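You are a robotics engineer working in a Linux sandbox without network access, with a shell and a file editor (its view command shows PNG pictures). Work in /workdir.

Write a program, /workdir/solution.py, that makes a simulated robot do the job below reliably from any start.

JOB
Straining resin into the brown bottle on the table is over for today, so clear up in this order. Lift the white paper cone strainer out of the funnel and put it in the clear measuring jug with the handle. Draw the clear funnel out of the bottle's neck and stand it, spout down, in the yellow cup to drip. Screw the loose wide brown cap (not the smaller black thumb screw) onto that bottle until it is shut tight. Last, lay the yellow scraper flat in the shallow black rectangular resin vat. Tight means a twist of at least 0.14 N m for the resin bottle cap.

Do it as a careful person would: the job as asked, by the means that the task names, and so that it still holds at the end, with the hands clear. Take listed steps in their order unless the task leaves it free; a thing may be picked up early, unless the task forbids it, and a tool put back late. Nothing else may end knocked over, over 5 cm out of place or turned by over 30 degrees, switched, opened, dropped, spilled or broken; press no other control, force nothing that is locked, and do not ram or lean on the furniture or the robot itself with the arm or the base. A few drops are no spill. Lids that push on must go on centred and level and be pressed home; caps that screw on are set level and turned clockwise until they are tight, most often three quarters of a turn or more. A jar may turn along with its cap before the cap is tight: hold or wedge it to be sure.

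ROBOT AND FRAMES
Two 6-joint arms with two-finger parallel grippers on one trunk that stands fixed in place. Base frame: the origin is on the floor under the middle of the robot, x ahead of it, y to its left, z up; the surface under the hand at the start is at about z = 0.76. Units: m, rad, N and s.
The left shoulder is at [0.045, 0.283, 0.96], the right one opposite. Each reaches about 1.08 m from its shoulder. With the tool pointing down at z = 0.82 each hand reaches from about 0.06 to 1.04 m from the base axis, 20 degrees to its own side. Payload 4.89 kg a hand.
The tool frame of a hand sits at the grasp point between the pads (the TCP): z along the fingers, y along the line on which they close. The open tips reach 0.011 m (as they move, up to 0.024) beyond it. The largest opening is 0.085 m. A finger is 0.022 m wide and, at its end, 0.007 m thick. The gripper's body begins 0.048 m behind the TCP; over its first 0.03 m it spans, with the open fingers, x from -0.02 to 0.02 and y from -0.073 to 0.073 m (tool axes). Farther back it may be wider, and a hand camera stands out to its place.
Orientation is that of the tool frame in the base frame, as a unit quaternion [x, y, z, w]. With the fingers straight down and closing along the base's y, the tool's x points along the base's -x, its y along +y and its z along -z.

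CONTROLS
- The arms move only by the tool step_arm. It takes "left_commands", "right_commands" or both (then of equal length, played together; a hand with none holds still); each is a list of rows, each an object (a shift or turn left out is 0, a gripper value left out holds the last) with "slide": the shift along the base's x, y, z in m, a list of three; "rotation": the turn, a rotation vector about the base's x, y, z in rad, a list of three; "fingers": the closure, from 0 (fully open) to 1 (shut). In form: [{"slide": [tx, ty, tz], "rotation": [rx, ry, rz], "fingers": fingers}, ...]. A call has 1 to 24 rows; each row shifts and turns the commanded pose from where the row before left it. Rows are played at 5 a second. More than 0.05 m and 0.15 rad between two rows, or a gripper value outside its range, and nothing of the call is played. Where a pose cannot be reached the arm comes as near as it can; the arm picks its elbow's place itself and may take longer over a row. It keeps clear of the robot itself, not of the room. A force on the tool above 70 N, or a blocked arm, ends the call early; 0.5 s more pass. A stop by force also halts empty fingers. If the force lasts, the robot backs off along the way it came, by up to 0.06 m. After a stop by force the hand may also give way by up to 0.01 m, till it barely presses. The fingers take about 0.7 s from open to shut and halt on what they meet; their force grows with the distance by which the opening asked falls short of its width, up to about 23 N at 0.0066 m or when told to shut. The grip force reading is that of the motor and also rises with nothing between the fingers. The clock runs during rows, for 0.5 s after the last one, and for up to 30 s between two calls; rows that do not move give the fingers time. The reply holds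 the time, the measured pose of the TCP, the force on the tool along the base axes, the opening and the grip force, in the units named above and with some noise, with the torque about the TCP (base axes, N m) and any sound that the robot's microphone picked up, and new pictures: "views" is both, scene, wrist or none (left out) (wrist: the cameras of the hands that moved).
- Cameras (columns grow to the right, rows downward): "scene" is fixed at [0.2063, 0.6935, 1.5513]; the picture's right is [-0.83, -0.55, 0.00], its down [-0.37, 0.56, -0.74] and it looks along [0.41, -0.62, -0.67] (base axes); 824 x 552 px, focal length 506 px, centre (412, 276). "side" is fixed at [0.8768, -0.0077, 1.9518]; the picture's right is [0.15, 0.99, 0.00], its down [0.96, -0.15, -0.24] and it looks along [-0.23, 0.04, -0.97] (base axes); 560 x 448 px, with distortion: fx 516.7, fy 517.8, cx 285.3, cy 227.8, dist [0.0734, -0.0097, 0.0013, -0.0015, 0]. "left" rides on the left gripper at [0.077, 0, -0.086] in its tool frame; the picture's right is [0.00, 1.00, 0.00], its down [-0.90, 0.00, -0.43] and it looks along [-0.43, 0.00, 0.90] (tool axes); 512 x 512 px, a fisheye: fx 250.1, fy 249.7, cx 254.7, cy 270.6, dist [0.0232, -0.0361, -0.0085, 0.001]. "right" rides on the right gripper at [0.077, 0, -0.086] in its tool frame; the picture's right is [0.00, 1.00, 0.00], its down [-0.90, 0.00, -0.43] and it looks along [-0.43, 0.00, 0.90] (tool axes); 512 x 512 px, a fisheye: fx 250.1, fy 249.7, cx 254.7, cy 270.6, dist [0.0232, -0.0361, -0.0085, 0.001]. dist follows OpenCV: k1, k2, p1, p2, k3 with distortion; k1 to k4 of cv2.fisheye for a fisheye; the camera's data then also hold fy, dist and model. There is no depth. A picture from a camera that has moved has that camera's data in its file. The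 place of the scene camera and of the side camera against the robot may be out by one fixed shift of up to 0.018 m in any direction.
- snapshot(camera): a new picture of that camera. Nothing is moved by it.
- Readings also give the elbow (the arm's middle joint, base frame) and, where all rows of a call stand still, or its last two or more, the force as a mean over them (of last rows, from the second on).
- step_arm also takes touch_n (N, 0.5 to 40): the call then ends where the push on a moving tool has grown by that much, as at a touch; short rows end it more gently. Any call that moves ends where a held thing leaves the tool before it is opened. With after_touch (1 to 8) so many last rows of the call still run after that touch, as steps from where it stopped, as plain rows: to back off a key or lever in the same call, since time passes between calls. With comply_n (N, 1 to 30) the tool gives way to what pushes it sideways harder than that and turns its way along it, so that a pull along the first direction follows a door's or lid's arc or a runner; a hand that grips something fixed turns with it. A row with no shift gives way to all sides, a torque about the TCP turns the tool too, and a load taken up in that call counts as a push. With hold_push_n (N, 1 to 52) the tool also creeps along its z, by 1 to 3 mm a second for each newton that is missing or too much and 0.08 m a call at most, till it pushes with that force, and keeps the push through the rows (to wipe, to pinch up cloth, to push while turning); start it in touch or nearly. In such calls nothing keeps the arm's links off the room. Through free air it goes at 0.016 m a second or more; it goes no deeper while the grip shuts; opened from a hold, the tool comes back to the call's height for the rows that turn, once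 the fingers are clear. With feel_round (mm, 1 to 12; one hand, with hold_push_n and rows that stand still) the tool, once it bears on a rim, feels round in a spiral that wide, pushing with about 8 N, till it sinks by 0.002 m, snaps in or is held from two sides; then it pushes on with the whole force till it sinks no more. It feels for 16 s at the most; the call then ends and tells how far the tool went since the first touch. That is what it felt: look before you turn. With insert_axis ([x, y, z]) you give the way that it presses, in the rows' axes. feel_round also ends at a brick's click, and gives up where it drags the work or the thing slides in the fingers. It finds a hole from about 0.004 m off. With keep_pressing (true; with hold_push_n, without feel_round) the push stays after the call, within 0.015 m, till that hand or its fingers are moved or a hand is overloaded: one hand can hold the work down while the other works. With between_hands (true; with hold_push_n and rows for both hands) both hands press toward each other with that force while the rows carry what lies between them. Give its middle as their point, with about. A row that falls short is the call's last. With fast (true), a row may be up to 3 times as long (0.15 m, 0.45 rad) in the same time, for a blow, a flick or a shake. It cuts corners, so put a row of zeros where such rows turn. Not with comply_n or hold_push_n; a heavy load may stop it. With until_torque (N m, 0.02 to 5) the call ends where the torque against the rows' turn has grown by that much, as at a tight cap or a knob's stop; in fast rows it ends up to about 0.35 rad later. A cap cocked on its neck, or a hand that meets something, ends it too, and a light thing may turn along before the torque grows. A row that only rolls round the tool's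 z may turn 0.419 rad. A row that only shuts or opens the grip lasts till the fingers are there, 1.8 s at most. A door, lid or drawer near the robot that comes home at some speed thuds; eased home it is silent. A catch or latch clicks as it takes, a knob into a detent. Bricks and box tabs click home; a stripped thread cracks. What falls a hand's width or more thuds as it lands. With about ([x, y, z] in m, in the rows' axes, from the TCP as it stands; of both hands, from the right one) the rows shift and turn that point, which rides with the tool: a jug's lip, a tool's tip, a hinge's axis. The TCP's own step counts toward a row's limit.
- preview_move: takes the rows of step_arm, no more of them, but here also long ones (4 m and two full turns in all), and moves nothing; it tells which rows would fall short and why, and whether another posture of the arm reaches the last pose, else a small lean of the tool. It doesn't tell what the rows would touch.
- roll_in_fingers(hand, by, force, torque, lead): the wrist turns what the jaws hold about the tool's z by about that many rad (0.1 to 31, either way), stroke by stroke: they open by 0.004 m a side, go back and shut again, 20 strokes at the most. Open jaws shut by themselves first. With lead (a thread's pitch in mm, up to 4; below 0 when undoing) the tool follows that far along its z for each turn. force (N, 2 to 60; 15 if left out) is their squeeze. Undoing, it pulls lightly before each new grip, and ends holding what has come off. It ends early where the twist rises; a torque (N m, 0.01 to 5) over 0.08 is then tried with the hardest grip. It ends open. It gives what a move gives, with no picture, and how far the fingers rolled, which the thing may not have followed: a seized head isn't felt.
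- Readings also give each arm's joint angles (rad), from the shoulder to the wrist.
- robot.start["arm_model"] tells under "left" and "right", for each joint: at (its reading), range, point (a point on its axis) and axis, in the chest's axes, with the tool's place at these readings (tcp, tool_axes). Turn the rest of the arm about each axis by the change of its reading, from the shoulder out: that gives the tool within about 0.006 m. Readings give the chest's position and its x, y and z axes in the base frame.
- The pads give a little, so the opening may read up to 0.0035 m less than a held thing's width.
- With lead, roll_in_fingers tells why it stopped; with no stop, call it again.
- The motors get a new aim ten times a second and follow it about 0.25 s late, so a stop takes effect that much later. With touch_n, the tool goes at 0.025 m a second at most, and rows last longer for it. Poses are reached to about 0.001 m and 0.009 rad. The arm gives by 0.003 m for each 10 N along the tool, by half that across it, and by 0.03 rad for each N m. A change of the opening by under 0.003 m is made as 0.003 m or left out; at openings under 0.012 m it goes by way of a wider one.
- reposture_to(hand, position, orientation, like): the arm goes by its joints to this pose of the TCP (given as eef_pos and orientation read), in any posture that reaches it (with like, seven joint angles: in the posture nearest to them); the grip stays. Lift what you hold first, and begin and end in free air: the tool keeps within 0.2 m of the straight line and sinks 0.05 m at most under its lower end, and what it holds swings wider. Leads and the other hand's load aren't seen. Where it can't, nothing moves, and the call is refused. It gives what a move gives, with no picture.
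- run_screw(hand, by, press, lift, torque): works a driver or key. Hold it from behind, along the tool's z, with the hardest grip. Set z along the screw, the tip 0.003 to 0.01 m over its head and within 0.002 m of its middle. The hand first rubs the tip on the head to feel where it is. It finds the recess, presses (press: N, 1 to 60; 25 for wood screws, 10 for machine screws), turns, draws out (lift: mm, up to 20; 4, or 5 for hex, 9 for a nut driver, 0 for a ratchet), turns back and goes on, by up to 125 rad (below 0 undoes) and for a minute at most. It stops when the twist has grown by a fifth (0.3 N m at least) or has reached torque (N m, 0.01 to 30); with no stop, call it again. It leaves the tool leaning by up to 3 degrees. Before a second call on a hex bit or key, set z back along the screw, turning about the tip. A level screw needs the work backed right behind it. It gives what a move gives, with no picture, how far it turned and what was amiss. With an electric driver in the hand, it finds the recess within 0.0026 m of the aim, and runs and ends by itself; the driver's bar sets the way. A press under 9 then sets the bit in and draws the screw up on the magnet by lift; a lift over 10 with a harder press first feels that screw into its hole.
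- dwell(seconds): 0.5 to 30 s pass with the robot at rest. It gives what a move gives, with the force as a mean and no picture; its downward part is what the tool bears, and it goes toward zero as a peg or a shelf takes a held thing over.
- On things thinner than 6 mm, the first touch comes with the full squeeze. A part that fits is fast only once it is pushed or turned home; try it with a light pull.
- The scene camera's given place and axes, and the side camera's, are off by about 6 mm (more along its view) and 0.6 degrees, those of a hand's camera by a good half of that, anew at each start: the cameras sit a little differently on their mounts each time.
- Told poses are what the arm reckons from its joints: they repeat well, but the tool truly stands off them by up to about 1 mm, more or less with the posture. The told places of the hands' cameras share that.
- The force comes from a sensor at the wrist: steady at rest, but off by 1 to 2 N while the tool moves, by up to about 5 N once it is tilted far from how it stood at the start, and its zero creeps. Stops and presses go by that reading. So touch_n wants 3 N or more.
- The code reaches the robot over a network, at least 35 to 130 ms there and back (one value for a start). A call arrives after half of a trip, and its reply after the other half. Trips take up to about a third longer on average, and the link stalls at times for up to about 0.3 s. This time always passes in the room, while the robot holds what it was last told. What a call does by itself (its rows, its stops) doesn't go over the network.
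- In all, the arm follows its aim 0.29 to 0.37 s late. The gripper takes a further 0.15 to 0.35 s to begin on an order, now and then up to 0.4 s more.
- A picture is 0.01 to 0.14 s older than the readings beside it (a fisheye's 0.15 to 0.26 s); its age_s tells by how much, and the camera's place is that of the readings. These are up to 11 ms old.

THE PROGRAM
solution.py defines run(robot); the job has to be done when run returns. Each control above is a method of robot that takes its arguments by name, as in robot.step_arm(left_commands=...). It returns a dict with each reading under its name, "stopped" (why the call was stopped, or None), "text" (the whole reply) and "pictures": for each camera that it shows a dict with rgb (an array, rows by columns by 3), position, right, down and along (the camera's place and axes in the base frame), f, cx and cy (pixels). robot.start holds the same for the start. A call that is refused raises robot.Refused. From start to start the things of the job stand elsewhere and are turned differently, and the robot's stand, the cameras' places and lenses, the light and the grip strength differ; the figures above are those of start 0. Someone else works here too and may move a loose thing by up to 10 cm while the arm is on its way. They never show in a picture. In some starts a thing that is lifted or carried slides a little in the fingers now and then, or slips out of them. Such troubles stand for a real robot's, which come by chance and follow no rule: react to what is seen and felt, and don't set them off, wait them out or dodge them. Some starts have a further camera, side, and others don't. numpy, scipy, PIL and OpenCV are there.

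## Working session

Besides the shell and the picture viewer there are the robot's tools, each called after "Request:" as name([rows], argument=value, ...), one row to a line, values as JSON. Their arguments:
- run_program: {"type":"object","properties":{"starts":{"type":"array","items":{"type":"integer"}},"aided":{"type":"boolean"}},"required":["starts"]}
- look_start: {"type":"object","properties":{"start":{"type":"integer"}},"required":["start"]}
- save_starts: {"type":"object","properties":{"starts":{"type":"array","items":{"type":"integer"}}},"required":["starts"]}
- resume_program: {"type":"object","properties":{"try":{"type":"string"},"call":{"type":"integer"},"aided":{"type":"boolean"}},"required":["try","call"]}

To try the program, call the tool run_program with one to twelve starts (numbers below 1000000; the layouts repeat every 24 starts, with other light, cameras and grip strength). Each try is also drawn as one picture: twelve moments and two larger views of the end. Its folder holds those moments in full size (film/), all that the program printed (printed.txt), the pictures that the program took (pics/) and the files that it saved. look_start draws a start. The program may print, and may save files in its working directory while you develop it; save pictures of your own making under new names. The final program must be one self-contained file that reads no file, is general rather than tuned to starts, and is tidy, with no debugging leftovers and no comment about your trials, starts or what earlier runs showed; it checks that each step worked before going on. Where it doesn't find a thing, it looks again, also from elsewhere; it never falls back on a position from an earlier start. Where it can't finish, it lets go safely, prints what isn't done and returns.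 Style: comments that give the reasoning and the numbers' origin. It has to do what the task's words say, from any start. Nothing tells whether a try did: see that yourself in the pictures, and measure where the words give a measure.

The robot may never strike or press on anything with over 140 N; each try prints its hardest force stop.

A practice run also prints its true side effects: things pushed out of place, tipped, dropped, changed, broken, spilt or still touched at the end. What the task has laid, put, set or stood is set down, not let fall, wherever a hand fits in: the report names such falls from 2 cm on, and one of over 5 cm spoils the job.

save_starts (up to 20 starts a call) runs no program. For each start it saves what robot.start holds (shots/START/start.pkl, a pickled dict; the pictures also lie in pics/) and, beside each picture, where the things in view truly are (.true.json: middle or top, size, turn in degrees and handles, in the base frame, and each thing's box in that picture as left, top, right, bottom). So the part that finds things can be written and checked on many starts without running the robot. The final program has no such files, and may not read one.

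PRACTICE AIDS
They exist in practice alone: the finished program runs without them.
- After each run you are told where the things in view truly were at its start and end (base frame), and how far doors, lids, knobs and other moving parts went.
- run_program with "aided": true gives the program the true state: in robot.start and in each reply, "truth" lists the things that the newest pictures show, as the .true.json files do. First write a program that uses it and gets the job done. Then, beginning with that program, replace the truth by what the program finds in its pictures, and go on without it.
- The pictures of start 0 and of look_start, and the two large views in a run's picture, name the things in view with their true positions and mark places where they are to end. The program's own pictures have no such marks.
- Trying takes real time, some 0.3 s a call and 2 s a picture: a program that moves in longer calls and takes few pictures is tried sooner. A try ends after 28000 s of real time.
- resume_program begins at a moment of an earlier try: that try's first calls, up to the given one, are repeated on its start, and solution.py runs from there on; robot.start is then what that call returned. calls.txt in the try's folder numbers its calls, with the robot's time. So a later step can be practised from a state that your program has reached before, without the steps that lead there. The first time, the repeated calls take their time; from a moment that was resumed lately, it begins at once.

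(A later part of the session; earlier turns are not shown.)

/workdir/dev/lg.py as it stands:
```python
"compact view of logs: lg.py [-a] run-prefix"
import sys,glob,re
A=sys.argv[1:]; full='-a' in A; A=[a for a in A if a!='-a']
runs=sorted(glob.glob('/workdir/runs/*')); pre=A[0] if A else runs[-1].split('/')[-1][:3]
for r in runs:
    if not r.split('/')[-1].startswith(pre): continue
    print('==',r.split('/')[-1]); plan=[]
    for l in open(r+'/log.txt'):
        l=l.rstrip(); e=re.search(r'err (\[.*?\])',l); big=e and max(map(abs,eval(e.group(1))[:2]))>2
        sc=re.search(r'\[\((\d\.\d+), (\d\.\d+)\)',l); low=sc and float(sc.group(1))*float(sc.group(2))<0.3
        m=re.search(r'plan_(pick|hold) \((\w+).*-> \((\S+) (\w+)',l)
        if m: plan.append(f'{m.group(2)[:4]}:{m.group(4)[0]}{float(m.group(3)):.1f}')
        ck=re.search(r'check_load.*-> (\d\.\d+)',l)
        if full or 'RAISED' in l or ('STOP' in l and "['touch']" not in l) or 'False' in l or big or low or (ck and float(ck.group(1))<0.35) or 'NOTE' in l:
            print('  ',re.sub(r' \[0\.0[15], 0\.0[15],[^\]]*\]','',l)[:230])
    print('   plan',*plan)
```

Request:
run_program(starts=[1,2,3,4,5,6], aided=true)

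```text
start 1: the program ran to its end; ended at 263 s after 95 calls; force stops 0; side effects: none; picture: runs/018_start1/film.png
truly, at the start (base frame, m): paint strainer middle [0.739, 0.117, 0.98], turned -51.0 degrees; measuring jug middle [0.509, 0.161, 0.832], turned -89.0 degrees; funnel middle [0.742, 0.114, 0.934], turned -51.0 degrees; plastic beaker top [0.5, -0.067, 0.764], turned -57.0 degrees; grey resin bottle middle [0.739, 0.117, 0.844], turned -92.0 degrees; plastic scraper middle [0.795, -0.07, 0.765], turned -63.0 degrees; vat top [0.72, -0.272, 0.764], turned 47.0 degrees; plastic cup middle [0.5, -0.067, 0.81], turned -57.0 degrees
truly, at the end (base frame, m): paint strainer middle [0.508, 0.174, 0.891], turned -52.0 degrees; measuring jug middle [0.509, 0.161, 0.832], turned -89.0 degrees; funnel middle [0.502, -0.073, 0.835], turned -43.0 degrees; plastic beaker top [0.5, -0.067, 0.764], turned -57.0 degrees; grey resin bottle middle [0.734, 0.117, 0.844], turned -90.0 degrees; plastic scraper middle [0.721, -0.271, 0.767], turned -133.0 degrees; vat top [0.72, -0.272, 0.764], turned 47.0 degrees; wash tub lid middle [0.765, -0.512, 0.852], turned -90.0 degrees
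truly, parts that move: spray trigger turns from 0 (shut) to 26 (open) degrees: -0 at the start, -0 to -0 on the way, -0 at the end; easel back leg turns from 0 (shut) to 34 (open) degrees: -0 at the start, -0 to -0 on the way, -0 at the end; lamp swing arm turns from 0 (shut) to 80 (open) degrees: 0 at the start, 0 to 0 on the way, 0 at the end; right vat clamp turns from 0 (shut) to 90 (open) degrees: 0 at the start, 0 to 0 on the way, 0 at the end; middle table drawer slides from 0 (shut) to 330 (open) mm: 0 at the start, 0 to 0 on the way, 0 at the end; left table drawer slides from 0 (shut) to 330 (open) mm: 0 at the start, 0 to 0 on the way, 0 at the end; printer power switch slides from 0 (shut) to 9 (open) mm: -0 at the start, -0 to -0 on the way, -0 at the end; printer print button slides from 0 (shut) to 2 (open) mm: -0 at the start, -0 to -0 on the way, -0 at the end

start 2: the program ran to its end; ended at 91 s after 33 calls; force stops 0; side effects: none; picture: runs/018_start2/film.png
truly, at the start (base frame, m): paint strainer middle [0.655, 0.124, 0.98], turned -81.0 degrees; measuring jug middle [0.455, 0.243, 0.832], turned -96.0 degrees; funnel middle [0.656, 0.12, 0.934], turned -81.0 degrees; plastic beaker top [0.624, -0.033, 0.764], turned 77.0 degrees; grey resin bottle middle [0.655, 0.124, 0.844], turned -123.0 degrees; plastic scraper middle [0.725, -0.166, 0.765], turned -177.0 degrees; vat top [0.555, -0.23, 0.764], turned -75.0 degrees; plastic cup middle [0.624, -0.033, 0.81], turned 77.0 degrees; resin vat middle [0.555, -0.23, 0.773], turned -75.0 degrees
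truly, at the end (base frame, m): paint strainer middle [0.456, 0.255, 0.89], turned -70.0 degrees; measuring jug middle [0.455, 0.243, 0.832], turned -96.0 degrees; funnel middle [0.656, 0.12, 0.934], turned -83.0 degrees; plastic beaker top [0.624, -0.033, 0.764], turned 77.0 degrees; grey resin bottle middle [0.655, 0.124, 0.844], turned -123.0 degrees; plastic scraper middle [0.725, -0.166, 0.765], turned -177.0 degrees; vat top [0.555, -0.23, 0.764], turned -75.0 degrees; plastic cup middle [0.624, -0.033, 0.81], turned 77.0 degrees; resin bottle cap middle [0.829, -0.089, 0.771], turned -90.0 degrees; plate thumb screw middle [0.891, -0.011, 0.768], turned -90.0 degrees; build plate middle [0.869, 0.226, 0.804], turned -75.0 degrees; crumpled paper towel middle [0.842, 0.259, 0.765], its own corners [[0.836, 0.328, 0.764], [0.783, 0.251, 0.76], [0.863, 0.115, 0.766], [0.886, 0.267, 0.76]], 82% lying open; printer power switch middle [0.975, 0.121, 0.783], slid to -0.0 (shut 0.0, open 0.009); printer print button middle [0.962, 0.165, 0.782], slid to -0.0 (shut 0.0, open 0.002); right vat clamp middle [1.054, 0.114, 0.917], turned to 0.0 degrees (shut 0.0, open 90.0); printer clean button middle [0.957, 0.191, 0.782], slid to -0.0 (shut 0.0, open 0.002)
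truly, parts that move: spray trigger turns from 0 (shut) to 26 (open) degrees: -0 at the start, -0 to -0 on the way, -0 at the end; easel back leg turns from 0 (shut) to 34 (open) degrees: -0 at the start, -0 to -0 on the way, -0 at the end; lamp swing arm turns from 0 (shut) to 80 (open) degrees: 0 at the start, 0 to 0 on the way, 0 at the end; left table drawer slides from 0 (shut) to 330 (open) mm: 0 at the start, 0 to 0 on the way, 0 at the end; printer up button slides from 0 (shut) to 2 (open) mm: -0 at the start, -0 to -0 on the way, -0 at the end; right vat clamp turns from 0 (shut) to 90 (open) degrees: 0 at the start, 0 to 0 on the way, 0 at the end; printer power switch slides from 0 (shut) to 9 (open) mm: -0 at the start, -0 to -0 on the way, -0 at the end; printer print button slides from 0 (shut) to 2 (open) mm: -0 at the start, -0 to -0 on the way, -0 at the end
Not done: the fingers missed the funnel

start 3: the program ran to its end; ended at 260 s after 89 calls; force stops 0; side effects: scraper is still touched; picture: runs/018_start3/film.png
truly, at the start (base frame, m): paint strainer middle [0.814, 0.066, 0.98], turned -145.0 degrees; measuring jug middle [0.658, 0.497, 0.832], turned -165.0 degrees; funnel middle [0.81, 0.063, 0.934], turned -145.0 degrees; plastic beaker top [0.659, 0.065, 0.764], turned 150.0 degrees; grey resin bottle middle [0.814, 0.066, 0.844], turned 173.0 degrees; plastic scraper middle [0.757, -0.113, 0.765], turned 126.0 degrees; vat top [0.885, -0.307, 0.764], turned 5.0 degrees; plastic cup middle [0.659, 0.065, 0.81], turned 150.0 degrees
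truly, at the end (base frame, m): paint strainer middle [0.671, 0.501, 0.889], turned -145.0 degrees; measuring jug middle [0.658, 0.497, 0.832], turned -165.0 degrees; funnel middle [0.655, 0.064, 0.835], turned -145.0 degrees; plastic beaker top [0.659, 0.065, 0.764], turned 150.0 degrees; grey resin bottle middle [0.811, 0.066, 0.844], turned 175.0 degrees; plastic scraper middle [0.888, -0.309, 0.811], turned -175.0 degrees; vat top [0.885, -0.307, 0.764], turned 5.0 degrees; resin vat middle [0.885, -0.307, 0.773], turned 5.0 degrees; spray trigger middle [0.921, -0.466, 0.924], turned to -0.0 degrees (shut 0.0, open 26.0); alcohol spray bottle middle [0.945, -0.48, 0.865], turned -30.0 degrees; wash tub lid middle [0.815, -0.512, 0.852], turned -90.0 degrees; alcohol wash tub middle [0.815, -0.512, 0.802], turned -90.0 degrees; grey printed rook middle [0.93, -0.55, 0.781], turned -90.0 degrees; white printed pawn middle [0.93, -0.59, 0.778], turned -73.0 degrees; lamp button middle [1.154, -0.422, 0.779], slid to -0.0 (shut 0.0, open 0.002); plate thumb screw middle [0.991, -0.011, 0.768], turned -90.0 degrees
truly, parts that move: spray trigger turns from 0 (shut) to 26 (open) degrees: -0 at the start, -0 to -0 on the way, -0 at the end; left vat clamp turns from 0 (shut) to 90 (open) degrees: 0 at the start, 0 to 0 on the way, 0 at the end; easel back leg turns from 0 (shut) to 34 (open) degrees: -0 at the start, -0 to -0 on the way, -0 at the end; printer carriage slides from -88 (shut) to 55 (open) mm: -0 at the start, -0 to -0 on the way, -0 at the end; right vat clamp turns from 0 (shut) to 90 (open) degrees: 0 at the start, 0 to 0 on the way, 0 at the end; printer print button slides from 0 (shut) to 2 (open) mm: -0 at the start, -0 to -0 on the way, -0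 at the end; printer power switch slides from 0 (shut) to 9 (open) mm: -0 at the start, -0 to -0 on the way, -0 at the end; printer clean button slides from 0 (shut) to 2 (open) mm: -0 at the start, -0 to -0 on the way, -0 at the end
Not done: the scraper can't be brought to the vat

start 4: the program ran to its end; ended at 77 s after 24 calls; force stops 0; side effects: strainer is still touched; picture: runs/018_start4/film.png
truly, at the start (base frame, m): paint strainer middle [0.728, 0.108, 0.98], turned -89.0 degrees; measuring jug middle [0.627, 0.401, 0.832], turned -82.0 degrees; funnel middle [0.728, 0.104, 0.934], turned -89.0 degrees; plastic beaker top [0.534, -0.043, 0.764], turned -36.0 degrees; grey resin bottle middle [0.728, 0.108, 0.844], turned -130.0 degrees; plastic scraper middle [0.855, -0.093, 0.765], turned -103.0 degrees; vat top [0.727, -0.281, 0.764], turned -1.0 degrees; plastic cup middle [0.534, -0.043, 0.81], turned -36.0 degrees; resin vat middle [0.727, -0.281, 0.773], turned -1.0 degrees
truly, at the end (base frame, m): paint strainer middle [0.626, 0.414, 0.991], turned -90.0 degrees; measuring jug middle [0.627, 0.401, 0.832], turned -82.0 degrees; funnel middle [0.729, 0.103, 0.934], turned -85.0 degrees; plastic beaker top [0.534, -0.043, 0.764], turned -36.0 degrees; grey resin bottle middle [0.728, 0.108, 0.844], turned -130.0 degrees; plastic scraper middle [0.855, -0.093, 0.765], turned -103.0 degrees; vat top [0.727, -0.281, 0.764], turned -1.0 degrees; printed plaque middle [0.903, 0.491, 0.844], turned -121.0 degrees; left table drawer middle [0.7, 0.316, 0.658], slid to 0.0 (shut 0.0, open 0.33); small easel middle [0.902, 0.492, 0.821], turned -121.0 degrees
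truly, parts that move: spray trigger turns from 0 (shut) to 26 (open) degrees: -0 at the start, -0 to -0 on the way, -0 at the end; middle table drawer slides from 0 (shut) to 330 (open) mm: 0 at the start, 0 to 0 on the way, 0 at the end; printer power switch slides from 0 (shut) to 9 (open) mm: -0 at the start, -0 to -0 on the way, -0 at the end; left table drawer slides from 0 (shut) to 330 (open) mm: 0 at the start, 0 to 0 on the way, 0 at the end; easel back leg turns from 0 (shut) to 34 (open) degrees: -0 at the start, -0 to -0 on the way, -0 at the end
Not done: the jug is not where it was

start 5: the program ran to its end; ended at 233 s after 82 calls; force stops 0; side effects: none; picture: runs/018_start5/film.png
truly, at the start (base frame, m): paint strainer middle [0.754, 0.099, 0.98], turned -164.0 degrees; measuring jug middle [0.501, 0.224, 0.832], turned -94.0 degrees; funnel middle [0.75, 0.098, 0.934], turned -164.0 degrees; plastic beaker top [0.643, 0.099, 0.764], turned -160.0 degrees; grey resin bottle middle [0.754, 0.099, 0.844], turned 154.0 degrees; plastic scraper middle [0.693, -0.083, 0.765], turned -129.0 degrees; vat top [0.555, -0.34, 0.764], turned 149.0 degrees; plastic cup middle [0.643, 0.099, 0.81], turned -160.0 degrees
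truly, at the end (base frame, m): paint strainer middle [0.501, 0.236, 0.89], turned -162.0 degrees; measuring jug middle [0.502, 0.225, 0.832], turned -94.0 degrees; funnel middle [0.636, 0.095, 0.835], turned -166.0 degrees; plastic beaker top [0.643, 0.099, 0.764], turned -160.0 degrees; grey resin bottle middle [0.75, 0.097, 0.844], turned 155.0 degrees; plastic scraper middle [0.641, -0.117, 0.765], turned -131.0 degrees; vat top [0.555, -0.34, 0.764], turned 149.0 degrees; plastic cup middle [0.643, 0.099, 0.81], turned -160.0 degrees; resin bottle cap middle [0.75, 0.097, 0.921], turned -176.0 degrees; middle table drawer middle [0.65, -0.187, 0.658], slid to 0.0 (shut 0.0, open 0.33); notebook middle [0.765, -0.097, 0.642], turned 0.0 degrees; resin vat middle [0.555, -0.34, 0.773], turned 149.0 degrees; plate thumb screw middle [0.941, 0.039, 0.768], turned -90.0 degrees; wash tub lid middle [0.765, -0.462, 0.852], turned -90.0 degrees; alcohol wash tub middle [0.765, -0.462, 0.802], turned -90.0 degrees; alcohol spray bottle middle [0.895, -0.43, 0.865], turned -30.0 degrees
truly, parts that move: spray trigger turns from 0 (shut) to 26 (open) degrees: -0 at the start, -0 to -0 on the way, -0 at the end; left vat clamp turns from 0 (shut) to 90 (open) degrees: 0 at the start, 0 to 0 on the way, 0 at the end; printer carriage slides from -88 (shut) to 55 (open) mm: -0 at the start, -0 to -0 on the way, -0 at the end; right vat clamp turns from 0 (shut) to 90 (open) degrees: 0 at the start, 0 to 0 on the way, 0 at the end; printer home button slides from 0 (shut) to 2 (open) mm: -0 at the start, -0 to -0 on the way, -0 at the end; printer clean button slides from 0 (shut) to 2 (open) mm: -0 at the start, -0 to -0 on the way, -0 at the end; easel back leg turns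 from 0 (shut) to 34 (open) degrees: -0 at the start, -0 to -0 on the way, -0 at the end; printer up button slides from 0 (shut) to 2 (open) mm: -0 at the start, -0 to -0 on the way, -0 at the end
Not done: the fingers missed the scraper

start 6: the program ran to its end; ended at 177 s after 86 calls; force stops 0; side effects: resin bottle/cap is still touched; picture: runs/018_start6/film.png
truly, at the start (base frame, m): paint strainer middle [0.896, 0.055, 0.98], turned -154.0 degrees; measuring jug middle [0.68, 0.134, 0.832], turned 165.0 degrees; funnel middle [0.892, 0.053, 0.934], turned -154.0 degrees; plastic beaker top [0.564, -0.018, 0.764], turned -52.0 degrees; grey resin bottle middle [0.896, 0.055, 0.844], turned 164.0 degrees; plastic scraper middle [0.945, -0.206, 0.765], turned -156.0 degrees; vat top [0.654, -0.296, 0.764], turned 145.0 degrees; plastic cup middle [0.564, -0.018, 0.81], turned -52.0 degrees; resin vat middle [0.654, -0.296, 0.773], turned 145.0 degrees
truly, at the end (base frame, m): paint strainer middle [0.693, 0.132, 0.89], turned -165.0 degrees; measuring jug middle [0.68, 0.134, 0.832], turned 165.0 degrees; funnel middle [0.559, -0.017, 0.835], turned -132.0 degrees; plastic beaker top [0.564, -0.018, 0.764], turned -52.0 degrees; grey resin bottle middle [0.896, 0.055, 0.844], turned 165.0 degrees; plastic scraper middle [0.945, -0.206, 0.765], turned -156.0 degrees; vat top [0.654, -0.296, 0.764], turned 145.0 degrees; resin bottle cap middle [0.893, 0.053, 0.963], turned -90.0 degrees; plate thumb screw middle [0.991, -0.011, 0.768], turned -90.0 degrees; build plate middle [0.969, 0.226, 0.804], turned -75.0 degrees; right vat clamp middle [1.154, 0.114, 0.917], turned to 0.0 degrees (shut 0.0, open 90.0);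 printer power switch middle [1.075, 0.12, 0.783], slid to -0.0 (shut 0.0, open 0.009); crumpled paper towel middle [0.942, 0.259, 0.765], its own corners [[0.936, 0.328, 0.764], [0.883, 0.251, 0.76], [0.963, 0.115, 0.766], [0.986, 0.267, 0.76]], 82% lying open; printer print button middle [1.062, 0.165, 0.782], slid to -0.0 (shut 0.0, open 0.002); printer clean button middle [1.057, 0.19, 0.782], slid to -0.0 (shut 0.0, open 0.002); printed plaque middle [0.903, 0.441, 0.844], turned -121.0 degrees
truly, parts that move: spray trigger turns from 0 (shut) to 26 (open) degrees: -0 at the start, -0 to -0 on the way, -0 at the end; printer carriage slides from -88 (shut) to 55 (open) mm: -0 at the start, -0 to -0 on the way, -0 at the end; right vat clamp turns from 0 (shut) to 90 (open) degrees: 0 at the start, 0 to 0 on the way, 0 at the end; left vat clamp turns from 0 (shut) to 90 (open) degrees: 0 at the start, 0 to 0 on the way, 0 at the end; printer clean button slides from 0 (shut) to 2 (open) mm: -0 at the start, -0 to -0 on the way, -0 at the end; printer home button slides from 0 (shut) to 2 (open) mm: -0 at the start, -0 to -0 on the way, -0 at the end; printer print button slides from 0 (shut) to 2 (open) mm: -0 at the start, -0 to -0 on the way, -0 at the end; printer up button slides from 0 (shut) to 2 (open) mm: -0 at the start, -0 to -0 on the way, -0 at the end
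Not done: the cap does not go over the neck
```

```bash
cd /workdir; python dev/lg.py
```

```text
== 018_start1
   #1 step_arm STOP ["left joints allow a turn about the tool's z of: [1.571, -4.363]", "right joints allow a turn about the tool's z of: [4.363, -1.571]"] [[0.55, 0.3, 1.13], [0.55, -0.301, 1.13]]
   #2 step_arm STOP ["left joints allow a turn about the tool's z of: [2.269, -3.665]", "right joints allow a turn about the tool's z of: [3.665, -2.269]"] [[0.6, 0.46, 1.151], [0.6, -0.46, 1.149]]
   #3 step_arm STOP ["left joints allow a turn about the tool's z of: [3.142, -2.793]", "right joints allow a turn about the tool's z of: [2.793, -3.142]"] [[0.58, 0.2, 1.28], [0.58, -0.2, 1.28]]
   #4 step_arm STOP ["left joints allow a turn about the tool's z of: [3.142, -2.793]", "right joints allow a turn about the tool's z of: [2.793, -3.142]"] [[0.6, 0.17, 1.15], [0.6, -0.17, 1.15]]
   #5 step_arm STOP ["left joints allow a turn about the tool's z of: [4.538, -1.396]", "right joints allow a turn about the tool's z of: [1.396, -4.538]"] [[0.56, 0.2, 1.129], [0.561, -0.2, 1.131]]
   #6 step_arm STOP ["right joints allow a turn about the tool's z of: [4.363, -1.571]"] [[0.44, -0.439, 1.149]]
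   #7 step_arm STOP ["left joints allow a turn about the tool's z of: [3.142, -2.793]"] [[0.705, 0.013, 1.094]]
   #8 step_arm STOP ["left joints allow a turn about the tool's z of: [3.142, -2.793]"] [[0.705, 0.013, 1.094]]
   #9 step_arm STOP ["right joints allow a turn about the tool's z of: [4.538, -1.396]"] [[0.739, -0.127, 1.001]]
   #10 step_arm STOP ["left joints allow a turn about the tool's z of: [3.142, -2.967]"] [[0.706, 0.017, 1.085]]
   #11 step_arm STOP ["left joints allow a turn about the tool's z of: [2.967, -2.967]"] [[0.717, 0.048, 1.034]]
   #12 step_arm STOP ["left joints allow a turn about the tool's z of: [2.967, -2.967]"] [[0.717, 0.047, 1.034]]
   #13 step_arm STOP ["left joints allow a turn about the tool's z of: [2.967, -2.967]"] [[0.717, 0.047, 1.06]]
   #15 step_arm STOP ["right joints allow a turn about the tool's z of: [4.538, -1.396]"] [[0.739, -0.128, 1.002]]
   #15 t54 funnel_seated () -> False [0.885, 0.983] 0.00
   #16 step_arm STOP ["left joints allow a turn about the tool's z of: [2.967, -2.967]"] [[0.717, 0.047, 1.06]]
   #18 step_arm STOP ["right joints allow a turn about the tool's z of: [4.538, -1.396]"] [[0.739, -0.128, 1.001]]
   #19 step_arm STOP ["left joints allow a turn about the tool's z of: [2.967, -2.967]"] [[0.717, 0.048, 1.113]]
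   #20 step_arm STOP ["left joints allow a turn about the tool's z of: [2.967, -2.967]", "right joints allow a turn about the tool's z of: [4.538, -1.396]"] [[0.717, 0.048, 1.114], [0.739, -0.128, 1.001]]
   #21 step_arm STOP ["right joints allow a turn about the tool's z of: [4.363, -1.571]"] [[0.439, -0.439, 1.15]]
   #22 step_arm STOP ["left joints allow a turn about the tool's z of: [3.142, -2.793]"] [[0.485, 0.11, 1.045]]
   #23 step_arm STOP ["left joints allow a turn about the tool's z of: [3.142, -2.793]"] [[0.485, 0.11, 1.045]]
   #24 step_arm STOP ["left joints allow a turn about the tool's z of: [3.142, -2.793]"] [[0.483, 0.106, 1.045]]
   #25 step_arm STOP ["left joints allow a turn about the tool's z of: [3.142, -2.793]"] [[0.483, 0.106, 0.95]]
   #26 step_arm STOP ["left joints allow a turn about the tool's z of: [3.142, -2.793]"] [[0.483, 0.106, 0.95]]
   #27 step_arm STOP ["left joints allow a turn about the tool's z of: [3.142, -2.793]"] [[0.472, 0.071, 1.009]]
   #28 step_arm STOP ["left joints allow a turn about the tool's z of: [3.142, -2.793]"] [[0.472, 0.071, 1.009]]
   #29 step_arm STOP ["left joints allow a turn about the tool's z of: [3.142, -2.793]"] [[0.714, 0.042, 1.044]]
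   #30 step_arm STOP ["left joints allow a turn about the tool's z of: [3.142, -2.793]"] [[0.714, 0.042, 1.043]]
   #30 t86 spot (funnel) -> True funnel [0.741, 0.12, 0.894] tilt 4 yaw -0 | err [-1, 3, 3] tilt 5 yaw -49.0 [(0.76, 0.94), (0.46, 0.94)]
   #31 step_arm STOP ["left joints allow a turn about the tool's z of: [3.142, -2.793]"] [[0.708, 0.05, 1.035]]
   #32 step_arm STOP ["left joints allow a turn about the tool's z of: [3.142, -2.793]"] [[0.721, 0.078, 0.984]]
   #33 step_arm STOP ["left joints allow a turn about the tool's z of: [3.142, -2.793]"] [[0.72, 0.077, 0.984]]
   #34 step_arm STOP ["left joints allow a turn about the tool's z of: [3.142, -2.793]"] [[0.721, 0.078, 1.046]]
   #35 step_arm STOP ["left joints allow a turn about the tool's z of: [3.142, -2.793]"] [[0.721, 0.078, 1.046]]
   #36 step_arm STOP ["left joints allow a turn about the tool's z of: [3.665, -2.443]"] [[0.489, -0.11, 0.974]]
   #37 step_arm STOP ["left joints allow a turn about the tool's z of: [3.665, -2.443]"] [[0.489, -0.11, 0.974]]
   #38 step_arm STOP ["left joints allow a turn about the tool's z of: [3.665, -2.443]"] [[0.488, -0.112, 0.974]]
   #39 step_arm STOP ["left joints allow a turn about the tool's z of: [3.665, -2.443]"] [[0.488, -0.111, 0.888]]
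   #40 step_arm STOP ["left joints allow a turn about the tool's z of: [3.665, -2.443]"] [[0.488, -0.111, 0.888]]
   #41 step_arm STOP ["left joints allow a turn about the tool's z of: [3.665, -2.269]"] [[0.482, -0.146, 0.949]]
   #42 step_arm STOP ["left joints allow a turn about the tool's z of: [3.665, -2.269]"] [[0.482, -0.146, 0.949]]
   #43 step_arm STOP ["left joints allow a turn about the tool's z of: [1.571, -4.363]"] [[0.441, 0.441, 1.149]]
   #44 step_arm STOP ["right joints allow a turn about the tool's z of: [3.142, -2.967]"] [[0.871, -0.092, 0.858]]
   #45 step_arm STOP ["right joints allow a turn about the tool's z of: [3.142, -2.967]"] [[0.871, -0.092, 0.858]]
   #46 step_arm STOP ["right joints allow a turn about the tool's z of: [3.142, -2.967]"] [[0.872, -0.091, 0.849]]
   #47 step_arm STOP ["right joints allow a turn about the tool's z of: [3.142, -2.967]"] [[0.878, -0.09, 0.788]]
   #48 step_arm STOP ["right joints allow a turn about the tool's z of: [3.142, -2.967]"] [[0.878, -0.09, 0.788]]
   #49 step_arm STOP ["right joints allow a turn about the tool's z of: [3.142, -2.967]"] [[0.878, -0.09, 0.829]]
   #50 step_arm STOP ["right joints allow a turn about the tool's z of: [3.142, -2.967]"] [[0.878, -0.09, 0.829]]
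   #51 step_arm STOP ["right joints allow a turn about the tool's z of: [2.793, -3.142]"] [[0.726, 0.12, 0.997]]
   #52 step_arm STOP ["right joints allow a turn about the tool's z of: [2.793, -3.142]"] [[0.74, 0.119, 0.98]]
   #53 step_arm STOP ["right joints allow a turn about the tool's z of: [2.793, -3.142]"] [[0.739, 0.119, 0.98]]
   #54 step_arm STOP ["right joints allow a turn about the tool's z of: [2.793, -3.142]"] [[0.738, 0.118, 0.98]]
   #55 step_arm STOP ["left joints allow a turn about the tool's z of: [1.396, -4.538]"] [[0.697, 0.277, 0.972]]
   #56 step_arm STOP ["left joints allow a turn about the tool's z of: [1.396, -4.538]", "right joints allow a turn about the tool's z of: [2.793, -3.142]"] [[0.697, 0.278, 0.972], [0.738, 0.118, 0.98]]
   #57 step_arm STOP ["right joints allow a turn about the tool's z of: [2.793, -3.142]"] [[0.736, 0.118, 0.98]]
   #58 step_arm STOP ["left joints allow a turn about the tool's z of: [1.396, -4.538]", "right joints allow a turn about the tool's z of: [2.793, -3.142]"] [[0.697, 0.277, 0.972], [0.737, 0.117, 0.98]]
   #59 step_arm STOP ["right joints allow a turn about the tool's z of: [2.793, -3.142]"] [[0.737, 0.117, 0.98]]
   #60 step_arm STOP ["right joints allow a turn about the tool's z of: [2.793, -3.142]", "stopped in row 11 (right hand): the force on the tool changed by as much as was asked; the commanded pose now lies on the row's line, as far a
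   #61 step_arm STOP ["right joints allow a turn about the tool's z of: [2.793, -3.142]"] [[0.737, 0.117, 0.943]]
   #62 step_arm STOP ["right joints allow a turn about the tool's z of: [2.793, -3.142]"] [[0.73, 0.116, 1.013]]
   #63 step_arm STOP ["left joints allow a turn about the tool's z of: [1.396, -4.538]", "right joints allow a turn about the tool's z of: [2.793, -3.142]"] [[0.697, 0.277, 0.972], [0.73, 0.116, 1.012]]
   #64 step_arm STOP ["left joints allow a turn about the tool's z of: [1.571, -4.363]"] [[0.44, 0.44, 1.149]]
   #65 step_arm STOP ["right joints allow a turn about the tool's z of: [3.84, -2.094]"] [[0.728, 0.052, 0.881]]
   #66 step_arm STOP ["left joints allow a turn about the tool's z of: [1.571, -4.363]", "right joints allow a turn about the tool's z of: [3.84, -2.094]"] [[0.44, 0.44, 1.15], [0.728, 0.052, 0.881]]
   #67 step_arm STOP ["right joints allow a turn about the tool's z of: [3.84, -2.094]"] [[0.725, 0.055, 0.878]]
   #68 step_arm STOP ["right joints allow a turn about the tool's z of: [3.665, -2.269]"] [[0.734, 0.112, 0.85]]
   #69 step_arm STOP ["right joints allow a turn about the tool's z of: [3.665, -2.269]"] [[0.734, 0.112, 0.85]]
   #70 step_arm STOP ["left joints allow a turn about the tool's z of: [3.316, -2.618]"] [[0.735, 0.116, 0.984]]
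   #71 step_arm STOP ["left joints allow a turn about the tool's z of: [3.316, -2.618]"] [[0.735, 0.116, 0.984]]
   #72 step_arm STOP ["left joints allow a turn about the tool's z of: [3.316, -2.618]"] [[0.735, 0.118, 0.943]]
   #73 roll_in_fingers STOP ['fingers rolled: 7.837', 'strokes: 5', 'stopped: the twist at the wrist rose to the torque asked for'] [[0.735, 0.117, 0.94]]
   #74 step_arm STOP ["left joints allow a turn about the tool's z of: [2.618, -3.316]"] [[0.734, 0.117, 0.979]]
   #75 step_arm STOP ["left joints allow a turn about the tool's z of: [2.618, -3.316]"] [[0.734, 0.117, 0.979]]
   #75 t217 spot (cap) -> True cap [0.733, 0.12, 0.913] tilt 1 yaw 0 | err [-1, 3, 3] tilt 0 yaw -178.0 [(0.78, 0.91), (0.53, 0.55)]
   #76 step_arm STOP ["left joints allow a turn about the tool's z of: [1.571, -4.363]"] [[0.44, 0.439, 1.15]]
   #77 step_arm STOP ["right joints allow a turn about the tool's z of: [3.665, -2.269]"] [[0.734, 0.112, 0.85]]
   #78 step_arm STOP ["right joints allow a turn about the tool's z of: [3.84, -2.094]"] [[0.723, 0.05, 0.88]]
   #79 step_arm STOP ["right joints allow a turn about the tool's z of: [1.745, -4.189]"] [[0.62, -0.062, 1.069]]
   #80 step_arm STOP ["right joints allow a turn about the tool's z of: [1.571, -4.363]"] [[0.803, -0.083, 0.856]]
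   #81 step_arm STOP ["right joints allow a turn about the tool's z of: [1.571, -4.363]"] [[0.803, -0.083, 0.857]]
   #82 step_arm STOP ["right joints allow a turn about the tool's z of: [1.571, -4.363]"] [[0.802, -0.084, 0.845]]
   #83 step_arm STOP ["right joints allow a turn about the tool's z of: [1.571, -4.363]"] [[0.803, -0.084, 0.786]]
   #84 step_arm STOP ["right joints allow a turn about the tool's z of: [1.571, -4.363]"] [[0.803, -0.084, 0.786]]
   #85 step_arm STOP ["right joints allow a turn about the tool's z of: [1.571, -4.363]"] [[0.803, -0.083, 0.836]]
   #86 step_arm STOP ["right joints allow a turn about the tool's z of: [1.571, -4.363]"] [[0.803, -0.083, 0.836]]
   #87 step_arm STOP ["right joints allow a turn about the tool's z of: [0.698, -5.411]"] [[0.712, -0.283, 0.831]]
   #88 step_arm STOP ["right joints allow a turn about the tool's z of: [0.698, -5.411]"] [[0.712, -0.283, 0.831]]
   #88 t247 spot (vat) -> True vat [0.723, -0.272, 0.76] tilt 0 yaw 47 | err [3, 0, 1] tilt 0 yaw 47.0 [(0.71, 0.67), (0.63, 0.67)]
   #89 step_arm STOP ["right joints allow a turn about the tool's z of: [0.698, -5.236]"] [[0.712, -0.283, 0.831]]
   #90 step_arm STOP ["right joints allow a turn about the tool's z of: [0.698, -5.236]", "stopped in row 9 (right hand): the force on the tool changed by as much as was asked; the commanded pose now lies on the row's line, as far al
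   #91 step_arm STOP ["right joints allow a turn about the tool's z of: [0.698, -5.236]"] [[0.711, -0.283, 0.788]]
   #92 step_arm STOP ["right joints allow a turn about the tool's z of: [0.698, -5.236]"] [[0.712, -0.283, 0.858]]
   #93 step_arm STOP ["right joints allow a turn about the tool's z of: [0.698, -5.236]"] [[0.712, -0.284, 0.858]]
   #93 t255 spot (scraper) -> True scraper [0.725, -0.269, 0.765] tilt 0 yaw -133 | err [4, 2, 3] tilt 0 yaw -133.0 [(0.52, 0.61), (0.51, 0.62)]
   #94 step_arm STOP ["right joints allow a turn about the tool's z of: [4.014, -1.92]"] [[0.459, -0.428, 1.127]]
   #95 step_arm STOP ["right joints allow a turn about the tool's z of: [4.363, -1.571]"] [[0.44, -0.44, 1.149]]
   plan stra:l0.1 funn:l0.0 cap:r0.6 left:l9.4 righ:r3.3 scra:r0.3
== 018_start2
   #1 step_arm STOP ["left joints allow a turn about the tool's z of: [1.571, -4.363]", "right joints allow a turn about the tool's z of: [4.363, -1.571]"] [[0.55, 0.3, 1.129], [0.55, -0.3, 1.13]]
   #2 step_arm STOP ["left joints allow a turn about the tool's z of: [2.269, -3.665]", "right joints allow a turn about the tool's z of: [3.665, -2.269]"] [[0.599, 0.46, 1.151], [0.599, -0.46, 1.15]]
   #3 step_arm STOP ["left joints allow a turn about the tool's z of: [3.142, -2.793]", "right joints allow a turn about the tool's z of: [2.793, -3.142]"] [[0.58, 0.2, 1.28], [0.58, -0.2, 1.28]]
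   #4 step_arm STOP ["left joints allow a turn about the tool's z of: [3.142, -2.793]", "right joints allow a turn about the tool's z of: [2.793, -3.142]"] [[0.601, 0.17, 1.15], [0.601, -0.17, 1.149]]
   #5 step_arm STOP ["left joints allow a turn about the tool's z of: [4.538, -1.396]", "right joints allow a turn about the tool's z of: [1.396, -4.538]"] [[0.56, 0.2, 1.129], [0.56, -0.2, 1.13]]
   #6 step_arm STOP ["left joints allow a turn about the tool's z of: [1.571, -4.363]"] [[0.439, 0.44, 1.15]]
   #7 step_arm STOP ["right joints allow a turn about the tool's z of: [3.665, -2.269]"] [[0.55, 0.061, 1.102]]
   #8 step_arm STOP ["right joints allow a turn about the tool's z of: [4.014, -1.92]"] [[0.549, 0.106, 1.097]]
   #9 step_arm STOP ["right joints allow a turn about the tool's z of: [4.014, -1.92]"] [[0.549, 0.106, 1.098]]
   #10 step_arm STOP ["left joints allow a turn about the tool's z of: [1.745, -4.189]"] [[0.572, 0.266, 1.001]]
   #11 step_arm STOP ["right joints allow a turn about the tool's z of: [4.014, -1.92]"] [[0.553, 0.111, 1.09]]
   #12 step_arm STOP ["right joints allow a turn about the tool's z of: [4.014, -1.92]"] [[0.584, 0.115, 1.038]]
   #13 step_arm STOP ["right joints allow a turn about the tool's z of: [4.014, -1.92]"] [[0.584, 0.115, 1.038]]
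   #14 step_arm STOP ["right joints allow a turn about the tool's z of: [4.014, -1.92]"] [[0.584, 0.115, 1.064]]
   #16 step_arm STOP ["left joints allow a turn about the tool's z of: [1.745, -4.189]"] [[0.572, 0.266, 1.001]]
   #17 step_arm STOP ["right joints allow a turn about the tool's z of: [4.014, -1.92]"] [[0.584, 0.114, 1.118]]
   #18 step_arm STOP ["left joints allow a turn about the tool's z of: [1.745, -4.189]", "right joints allow a turn about the tool's z of: [4.014, -1.92]"] [[0.572, 0.266, 1.001], [0.584, 0.115, 1.118]]
   #19 step_arm STOP ["left joints allow a turn about the tool's z of: [1.571, -4.363]"] [[0.44, 0.44, 1.15]]
   #20 step_arm STOP ["right joints allow a turn about the tool's z of: [3.84, -2.094]"] [[0.39, 0.236, 1.049]]
< truncated lines 122-336 >
... a turn about the tool's z of: [1.571, -4.363]", "right joints allow a turn about the tool's z of: [5.236, -0.698]"] [[0.44, 0.44, 1.15], [0.789, 0.042, 0.881]]
   #64 step_arm STOP ["right joints allow a turn about the tool's z of: [5.236, -0.698]"] [[0.781, 0.043, 0.879]]
   #65 step_arm STOP ["right joints allow a turn about the tool's z of: [5.236, -0.873]"] [[0.752, 0.094, 0.85]]
   #66 step_arm STOP ["right joints allow a turn about the tool's z of: [5.236, -0.873]"] [[0.752, 0.094, 0.85]]
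   #67 step_arm STOP ["left joints allow a turn about the tool's z of: [3.316, -2.618]"] [[0.75, 0.099, 0.984]]
   #68 step_arm STOP ["left joints allow a turn about the tool's z of: [3.316, -2.618]"] [[0.75, 0.099, 0.984]]
   #69 step_arm STOP ["left joints allow a turn about the tool's z of: [3.316, -2.618]"] [[0.749, 0.097, 0.944]]
   #70 roll_in_fingers STOP ['fingers rolled: 7.889', 'strokes: 5', 'stopped: the twist at the wrist rose to the torque asked for'] [[0.75, 0.097, 0.94]]
   #71 step_arm STOP ["left joints allow a turn about the tool's z of: [2.618, -3.316]"] [[0.75, 0.097, 0.98]]
   #72 step_arm STOP ["left joints allow a turn about the tool's z of: [2.618, -3.316]"] [[0.75, 0.097, 0.979]]
   #73 step_arm STOP ["left joints allow a turn about the tool's z of: [1.571, -4.363]"] [[0.44, 0.44, 1.149]]
   #74 step_arm STOP ["right joints allow a turn about the tool's z of: [5.236, -0.873]"] [[0.752, 0.094, 0.85]]
   #75 step_arm STOP ["right joints allow a turn about the tool's z of: [5.236, -0.698]"] [[0.782, 0.04, 0.88]]
   #76 step_arm STOP ["right joints allow a turn about the tool's z of: [3.665, -2.443]"] [[0.685, -0.096, 0.855]]
   #77 step_arm STOP ["right joints allow a turn about the tool's z of: [3.665, -2.443]"] [[0.685, -0.096, 0.856]]
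   #78 step_arm STOP ["right joints allow a turn about the tool's z of: [3.665, -2.443]"] [[0.684, -0.094, 0.845]]
   #79 step_arm STOP ["right joints allow a turn about the tool's z of: [3.665, -2.443]"] [[0.684, -0.094, 0.786]]
   #80 step_arm STOP ["right joints allow a turn about the tool's z of: [3.665, -2.443]"] [[0.683, -0.094, 0.787]]
   #81 step_arm STOP ["right joints allow a turn about the tool's z of: [3.665, -2.443]"] [[0.684, -0.094, 0.786]]
   #82 step_arm STOP ["right joints allow a turn about the tool's z of: [3.665, -2.443]"] [[0.683, -0.094, 0.856]]
   #82 grasp (right scraper [0.684, -0.094, 0.786, 0.888, 0.0, -0.0]) RAISED Trouble('the fingers missed the scraper')
   #82 lay_scraper () RAISED Trouble('the fingers missed the scraper')
   plan stra:l0.1 funn:l0.2 cap:r0.5 left:l112.6 righ:r4.2 scra:r0.2
== 018_start6
   #1 step_arm STOP ["left joints allow a turn about the tool's z of: [1.571, -4.363]", "right joints allow a turn about the tool's z of: [4.363, -1.571]"] [[0.55, 0.3, 1.131], [0.549, -0.299, 1.129]]
   #2 step_arm STOP ["left joints allow a turn about the tool's z of: [2.269, -3.665]", "right joints allow a turn about the tool's z of: [3.665, -2.269]"] [[0.6, 0.46, 1.149], [0.6, -0.46, 1.15]]
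   #3 step_arm STOP ["left joints allow a turn about the tool's z of: [3.142, -2.793]", "right joints allow a turn about the tool's z of: [2.793, -3.142]"] [[0.58, 0.2, 1.28], [0.58, -0.2, 1.28]]
   #4 step_arm STOP ["left joints allow a turn about the tool's z of: [3.142, -2.793]", "right joints allow a turn about the tool's z of: [2.793, -3.142]"] [[0.6, 0.17, 1.15], [0.6, -0.17, 1.149]]
   #5 step_arm STOP ["left joints allow a turn about the tool's z of: [4.538, -1.396]", "right joints allow a turn about the tool's z of: [1.396, -4.538]"] [[0.561, 0.2, 1.13], [0.56, -0.2, 1.13]]
   #6 step_arm STOP ["right joints allow a turn about the tool's z of: [4.363, -1.571]"] [[0.44, -0.44, 1.151]]
   #7 step_arm STOP ["left joints allow a turn about the tool's z of: [3.491, -2.443]"] [[0.849, 0.152, 1.098]]
   #8 step_arm STOP ["left joints allow a turn about the tool's z of: [3.491, -2.443]"] [[0.849, 0.153, 1.098]]
   #9 step_arm STOP ["right joints allow a turn about the tool's z of: [3.665, -2.269]"] [[0.841, -0.036, 1.0]]
   #10 step_arm STOP ["left joints allow a turn about the tool's z of: [3.491, -2.443]"] [[0.847, 0.146, 1.089]]
   #11 step_arm STOP ["left joints allow a turn about the tool's z of: [3.665, -2.443]"] [[0.862, 0.119, 1.039]]
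   #12 step_arm STOP ["left joints allow a turn about the tool's z of: [3.665, -2.443]"] [[0.862, 0.119, 1.039]]
   #13 step_arm STOP ["left joints allow a turn about the tool's z of: [3.665, -2.443]"] [[0.862, 0.119, 1.064]]
   #15 step_arm STOP ["right joints allow a turn about the tool's z of: [3.665, -2.269]"] [[0.841, -0.036, 1.0]]
   #16 step_arm STOP ["left joints allow a turn about the tool's z of: [3.665, -2.443]"] [[0.862, 0.119, 1.118]]
   #17 step_arm STOP ["left joints allow a turn about the tool's z of: [3.665, -2.443]", "right joints allow a turn about the tool's z of: [3.665, -2.269]"] [[0.862, 0.119, 1.118], [0.841, -0.036, 1.0]]
   #18 step_arm STOP ["right joints allow a turn about the tool's z of: [4.363, -1.571]"] [[0.439, -0.44, 1.15]]
   #19 step_arm STOP ["left joints allow a turn about the tool's z of: [3.316, -2.618]"] [[0.676, 0.198, 1.05]]
   #20 step_arm STOP ["left joints allow a turn about the tool's z of: [3.316, -2.618]"] [[0.676, 0.198, 1.049]]
   #21 step_arm STOP ["left joints allow a turn about the tool's z of: [3.316, -2.618]"] [[0.673, 0.2, 1.05]]
   #22 step_arm STOP ["left joints allow a turn about the tool's z of: [3.316, -2.618]"] [[0.673, 0.2, 0.956]]
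   #23 step_arm STOP ["left joints allow a turn about the tool's z of: [3.316, -2.618]"] [[0.673, 0.2, 0.956]]
   #24 step_arm STOP ["left joints allow a turn about the tool's z of: [3.142, -2.793]"] [[0.665, 0.233, 1.017]]
   #25 step_arm STOP ["left joints allow a turn about the tool's z of: [3.142, -2.793]"] [[0.665, 0.233, 1.017]]
   #26 step_arm STOP ["left joints allow a turn about the tool's z of: [3.491, -2.618]"] [[0.87, 0.131, 1.043]]
   #27 step_arm STOP ["left joints allow a turn about the tool's z of: [3.491, -2.618]"] [[0.87, 0.131, 1.043]]
   #28 step_arm STOP ["left joints allow a turn about the tool's z of: [3.491, -2.618]"] [[0.87, 0.129, 1.031]]
   #29 step_arm STOP ["left joints allow a turn about the tool's z of: [3.491, -2.443]"] [[0.882, 0.1, 0.98]]
   #30 step_arm STOP ["left joints allow a turn about the tool's z of: [3.491, -2.443]"] [[0.881, 0.1, 0.98]]
   #31 step_arm STOP ["left joints allow a turn about the tool's z of: [3.491, -2.443]"] [[0.882, 0.099, 1.042]]
   #32 step_arm STOP ["left joints allow a turn about the tool's z of: [3.491, -2.443]"] [[0.882, 0.099, 1.042]]
   #33 step_arm STOP ["left joints allow a turn about the tool's z of: [4.014, -1.92]"] [[0.537, 0.015, 1.017]]
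   #34 step_arm STOP ["left joints allow a turn about the tool's z of: [4.014, -1.92]"] [[0.536, 0.016, 0.974]]
   #35 step_arm STOP ["left joints allow a turn about the tool's z of: [4.014, -1.92]"] [[0.536, 0.016, 0.974]]
   #35 t96 spot (cup) -> True cup [0.56, -0.018, 0.76] tilt 0 yaw -0 | err [-4, 0, 0] tilt 0 yaw -52.0 [(0.93, 0.89), (0.92, 0.89)]
   #36 step_arm STOP ["left joints allow a turn about the tool's z of: [4.014, -1.92]"] [[0.533, 0.018, 0.974]]
   #37 step_arm STOP ["left joints allow a turn about the tool's z of: [4.014, -1.92]"] [[0.534, 0.018, 0.889]]
   #38 step_arm STOP ["left joints allow a turn about the tool's z of: [4.014, -1.92]"] [[0.534, 0.018, 0.888]]
   #39 step_arm STOP ["left joints allow a turn about the tool's z of: [4.014, -1.92]"] [[0.509, 0.044, 0.949]]
   #40 step_arm STOP ["left joints allow a turn about the tool's z of: [4.014, -1.92]"] [[0.509, 0.044, 0.949]]
   #40 t105 spot (funnel) -> True funnel [0.557, -0.01, 0.797] tilt 4 yaw 18 | err [-5, 1, 5] tilt 6 yaw -132.0 [(0.83, 0.92), (0.69, 0.95)]
   #41 step_arm STOP ["left joints allow a turn about the tool's z of: [1.571, -4.363]"] [[0.44, 0.44, 1.15]]
   #42 step_arm STOP ["right joints allow a turn about the tool's z of: [3.491, -2.618]"] [[0.897, -0.112, 0.85]]
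   #43 step_arm STOP ["right joints allow a turn about the tool's z of: [3.491, -2.618]"] [[0.897, -0.113, 0.85]]
   #44 step_arm STOP ["right joints allow a turn about the tool's z of: [3.491, -2.618]"] [[0.903, -0.107, 0.841]]
   #45 step_arm STOP ["right joints allow a turn about the tool's z of: [3.491, -2.618]"] [[0.924, -0.092, 0.788]]
   #46 step_arm STOP ["right joints allow a turn about the tool's z of: [3.491, -2.618]"] [[0.924, -0.092, 0.788]]
   #47 step_arm STOP ["right joints allow a turn about the tool's z of: [3.491, -2.618]"] [[0.924, -0.091, 0.827]]
   #48 step_arm STOP ["right joints allow a turn about the tool's z of: [3.491, -2.618]"] [[0.923, -0.091, 0.826]]
   #49 step_arm STOP ["right joints allow a turn about the tool's z of: [3.316, -2.793]"] [[0.894, 0.046, 0.98]]
   #50 step_arm STOP ["right joints allow a turn about the tool's z of: [3.316, -2.793]"] [[0.894, 0.046, 0.98]]
   #50 t129 check_load (right) -> 0.717 cap [0.901, 0.052, 0.952] tilt 2 yaw -0 | err [2, 3, -1] tilt 1 yaw -90.0 w 0.0428
   #51 step_arm STOP ["right joints allow a turn about the tool's z of: [3.316, -2.793]"] [[0.89, 0.051, 0.982]]
   #52 step_arm STOP ["left joints allow a turn about the tool's z of: [2.094, -4.014]"] [[0.814, 0.199, 1.011]]
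   #53 step_arm STOP ["left joints allow a turn about the tool's z of: [2.094, -4.014]", "right joints allow a turn about the tool's z of: [3.316, -2.793]"] [[0.815, 0.2, 1.011], [0.89, 0.051, 0.981]]
   #54 step_arm STOP ["right joints allow a turn about the tool's z of: [3.316, -2.793]"] [[0.889, 0.049, 0.982]]
   #55 step_arm STOP ["left joints allow a turn about the tool's z of: [2.094, -4.014]", "right joints allow a turn about the tool's z of: [3.316, -2.793]"] [[0.815, 0.2, 1.011], [0.889, 0.049, 0.981]]
   #56 step_arm STOP ["right joints allow a turn about the tool's z of: [3.316, -2.793]"] [[0.889, 0.05, 0.981]]
   #57 step_arm STOP ["left joints allow a turn about the tool's z of: [2.094, -4.014]", "right joints allow a turn about the tool's z of: [3.316, -2.793]"] [[0.815, 0.2, 1.011], [0.889, 0.05, 0.981]]
   #58 step_arm STOP ["right joints allow a turn about the tool's z of: [3.316, -2.793]"] [[0.889, 0.05, 0.981]]
   #59 step_arm STOP ["right joints allow a turn about the tool's z of: [3.316, -2.793]", "stopped in row 10 (right hand): the force on the tool changed by as much as was asked; the commanded pose now lies on the row's line, as far a
   #60 step_arm STOP ["right joints allow a turn about the tool's z of: [3.316, -2.793]"] [[0.889, 0.05, 0.981]]
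   #61 step_arm STOP ["left joints allow a turn about the tool's z of: [2.094, -4.014]", "right joints allow a turn about the tool's z of: [3.316, -2.793]"] [[0.815, 0.2, 1.011], [0.889, 0.05, 0.981]]
   #62 step_arm STOP ["right joints allow a turn about the tool's z of: [3.316, -2.793]"] [[0.888, 0.049, 0.981]]
   #63 step_arm STOP ["right joints allow a turn about the tool's z of: [3.316, -2.793]", "stopped in row 9 (right hand): the force on the tool changed by as much as was asked; the commanded pose now lies on the row's line, as far al
   #64 step_arm STOP ["right joints allow a turn about the tool's z of: [3.316, -2.793]"] [[0.888, 0.049, 0.981]]
   #65 step_arm STOP ["left joints allow a turn about the tool's z of: [2.094, -4.014]", "right joints allow a turn about the tool's z of: [3.316, -2.793]"] [[0.815, 0.2, 1.011], [0.888, 0.049, 0.981]]
   #66 step_arm STOP ["right joints allow a turn about the tool's z of: [3.316, -2.793]"] [[0.889, 0.05, 0.981]]
   #67 step_arm STOP ["left joints allow a turn about the tool's z of: [2.094, -4.014]", "right joints allow a turn about the tool's z of: [3.316, -2.793]"] [[0.815, 0.2, 1.011], [0.889, 0.05, 0.981]]
   #68 step_arm STOP ["right joints allow a turn about the tool's z of: [3.316, -2.793]"] [[0.889, 0.05, 0.981]]
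   #69 step_arm STOP ["right joints allow a turn about the tool's z of: [3.316, -2.793]", "stopped in row 8 (right hand): the force on the tool changed by as much as was asked; the commanded pose now lies on the row's line, as far al
   #70 step_arm STOP ["right joints allow a turn about the tool's z of: [3.316, -2.793]"] [[0.889, 0.05, 0.981]]
   #71 step_arm STOP ["left joints allow a turn about the tool's z of: [2.094, -4.014]", "right joints allow a turn about the tool's z of: [3.316, -2.793]"] [[0.815, 0.2, 1.011], [0.889, 0.05, 0.981]]
   #72 step_arm STOP ["right joints allow a turn about the tool's z of: [3.316, -2.793]"] [[0.889, 0.049, 0.98]]
   #73 step_arm STOP ["left joints allow a turn about the tool's z of: [2.094, -4.014]", "right joints allow a turn about the tool's z of: [3.316, -2.793]"] [[0.815, 0.2, 1.011], [0.889, 0.049, 0.98]]
   #74 step_arm STOP ["right joints allow a turn about the tool's z of: [3.316, -2.793]"] [[0.888, 0.05, 0.981]]
   #75 step_arm STOP ["left joints allow a turn about the tool's z of: [2.094, -4.014]", "right joints allow a turn about the tool's z of: [3.316, -2.793]"] [[0.815, 0.2, 1.011], [0.888, 0.05, 0.981]]
   #76 step_arm STOP ["right joints allow a turn about the tool's z of: [3.316, -2.793]"] [[0.889, 0.05, 0.98]]
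   #77 step_arm STOP ["right joints allow a turn about the tool's z of: [3.316, -2.793]", "stopped in row 9 (right hand): the force on the tool changed by as much as was asked; the commanded pose now lies on the row's line, as far al
   #78 step_arm STOP ["right joints allow a turn about the tool's z of: [3.316, -2.793]"] [[0.889, 0.05, 0.98]]
   #79 step_arm STOP ["left joints allow a turn about the tool's z of: [2.094, -4.014]", "right joints allow a turn about the tool's z of: [3.316, -2.793]"] [[0.815, 0.2, 1.011], [0.889, 0.05, 0.98]]
   #80 step_arm STOP ["right joints allow a turn about the tool's z of: [3.316, -2.793]"] [[0.889, 0.05, 0.98]]
   #81 step_arm STOP ["right joints allow a turn about the tool's z of: [3.316, -2.793]", "stopped in row 9 (right hand): the force on the tool changed by as much as was asked; the commanded pose now lies on the row's line, as far al
   #82 step_arm STOP ["right joints allow a turn about the tool's z of: [3.316, -2.793]"] [[0.888, 0.05, 0.98]]
   #83 step_arm STOP ["left joints allow a turn about the tool's z of: [2.094, -4.014]", "right joints allow a turn about the tool's z of: [3.316, -2.793]"] [[0.815, 0.2, 1.011], [0.888, 0.05, 0.98]]
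   #84 step_arm STOP ["right joints allow a turn about the tool's z of: [3.316, -2.793]"] [[0.888, 0.05, 0.98]]
   #85 step_arm STOP ["right joints allow a turn about the tool's z of: [3.316, -2.793]", "stopped in row 9 (right hand): the force on the tool changed by as much as was asked; the commanded pose now lies on the row's line, as far al
   #86 step_arm STOP ["right joints allow a turn about the tool's z of: [3.316, -2.793]"] [[0.888, 0.05, 0.98]]
   #86 set_cap () RAISED Trouble('the cap does not go over the neck')
   plan stra:l0.1 funn:l0.1 cap:r1.9
```

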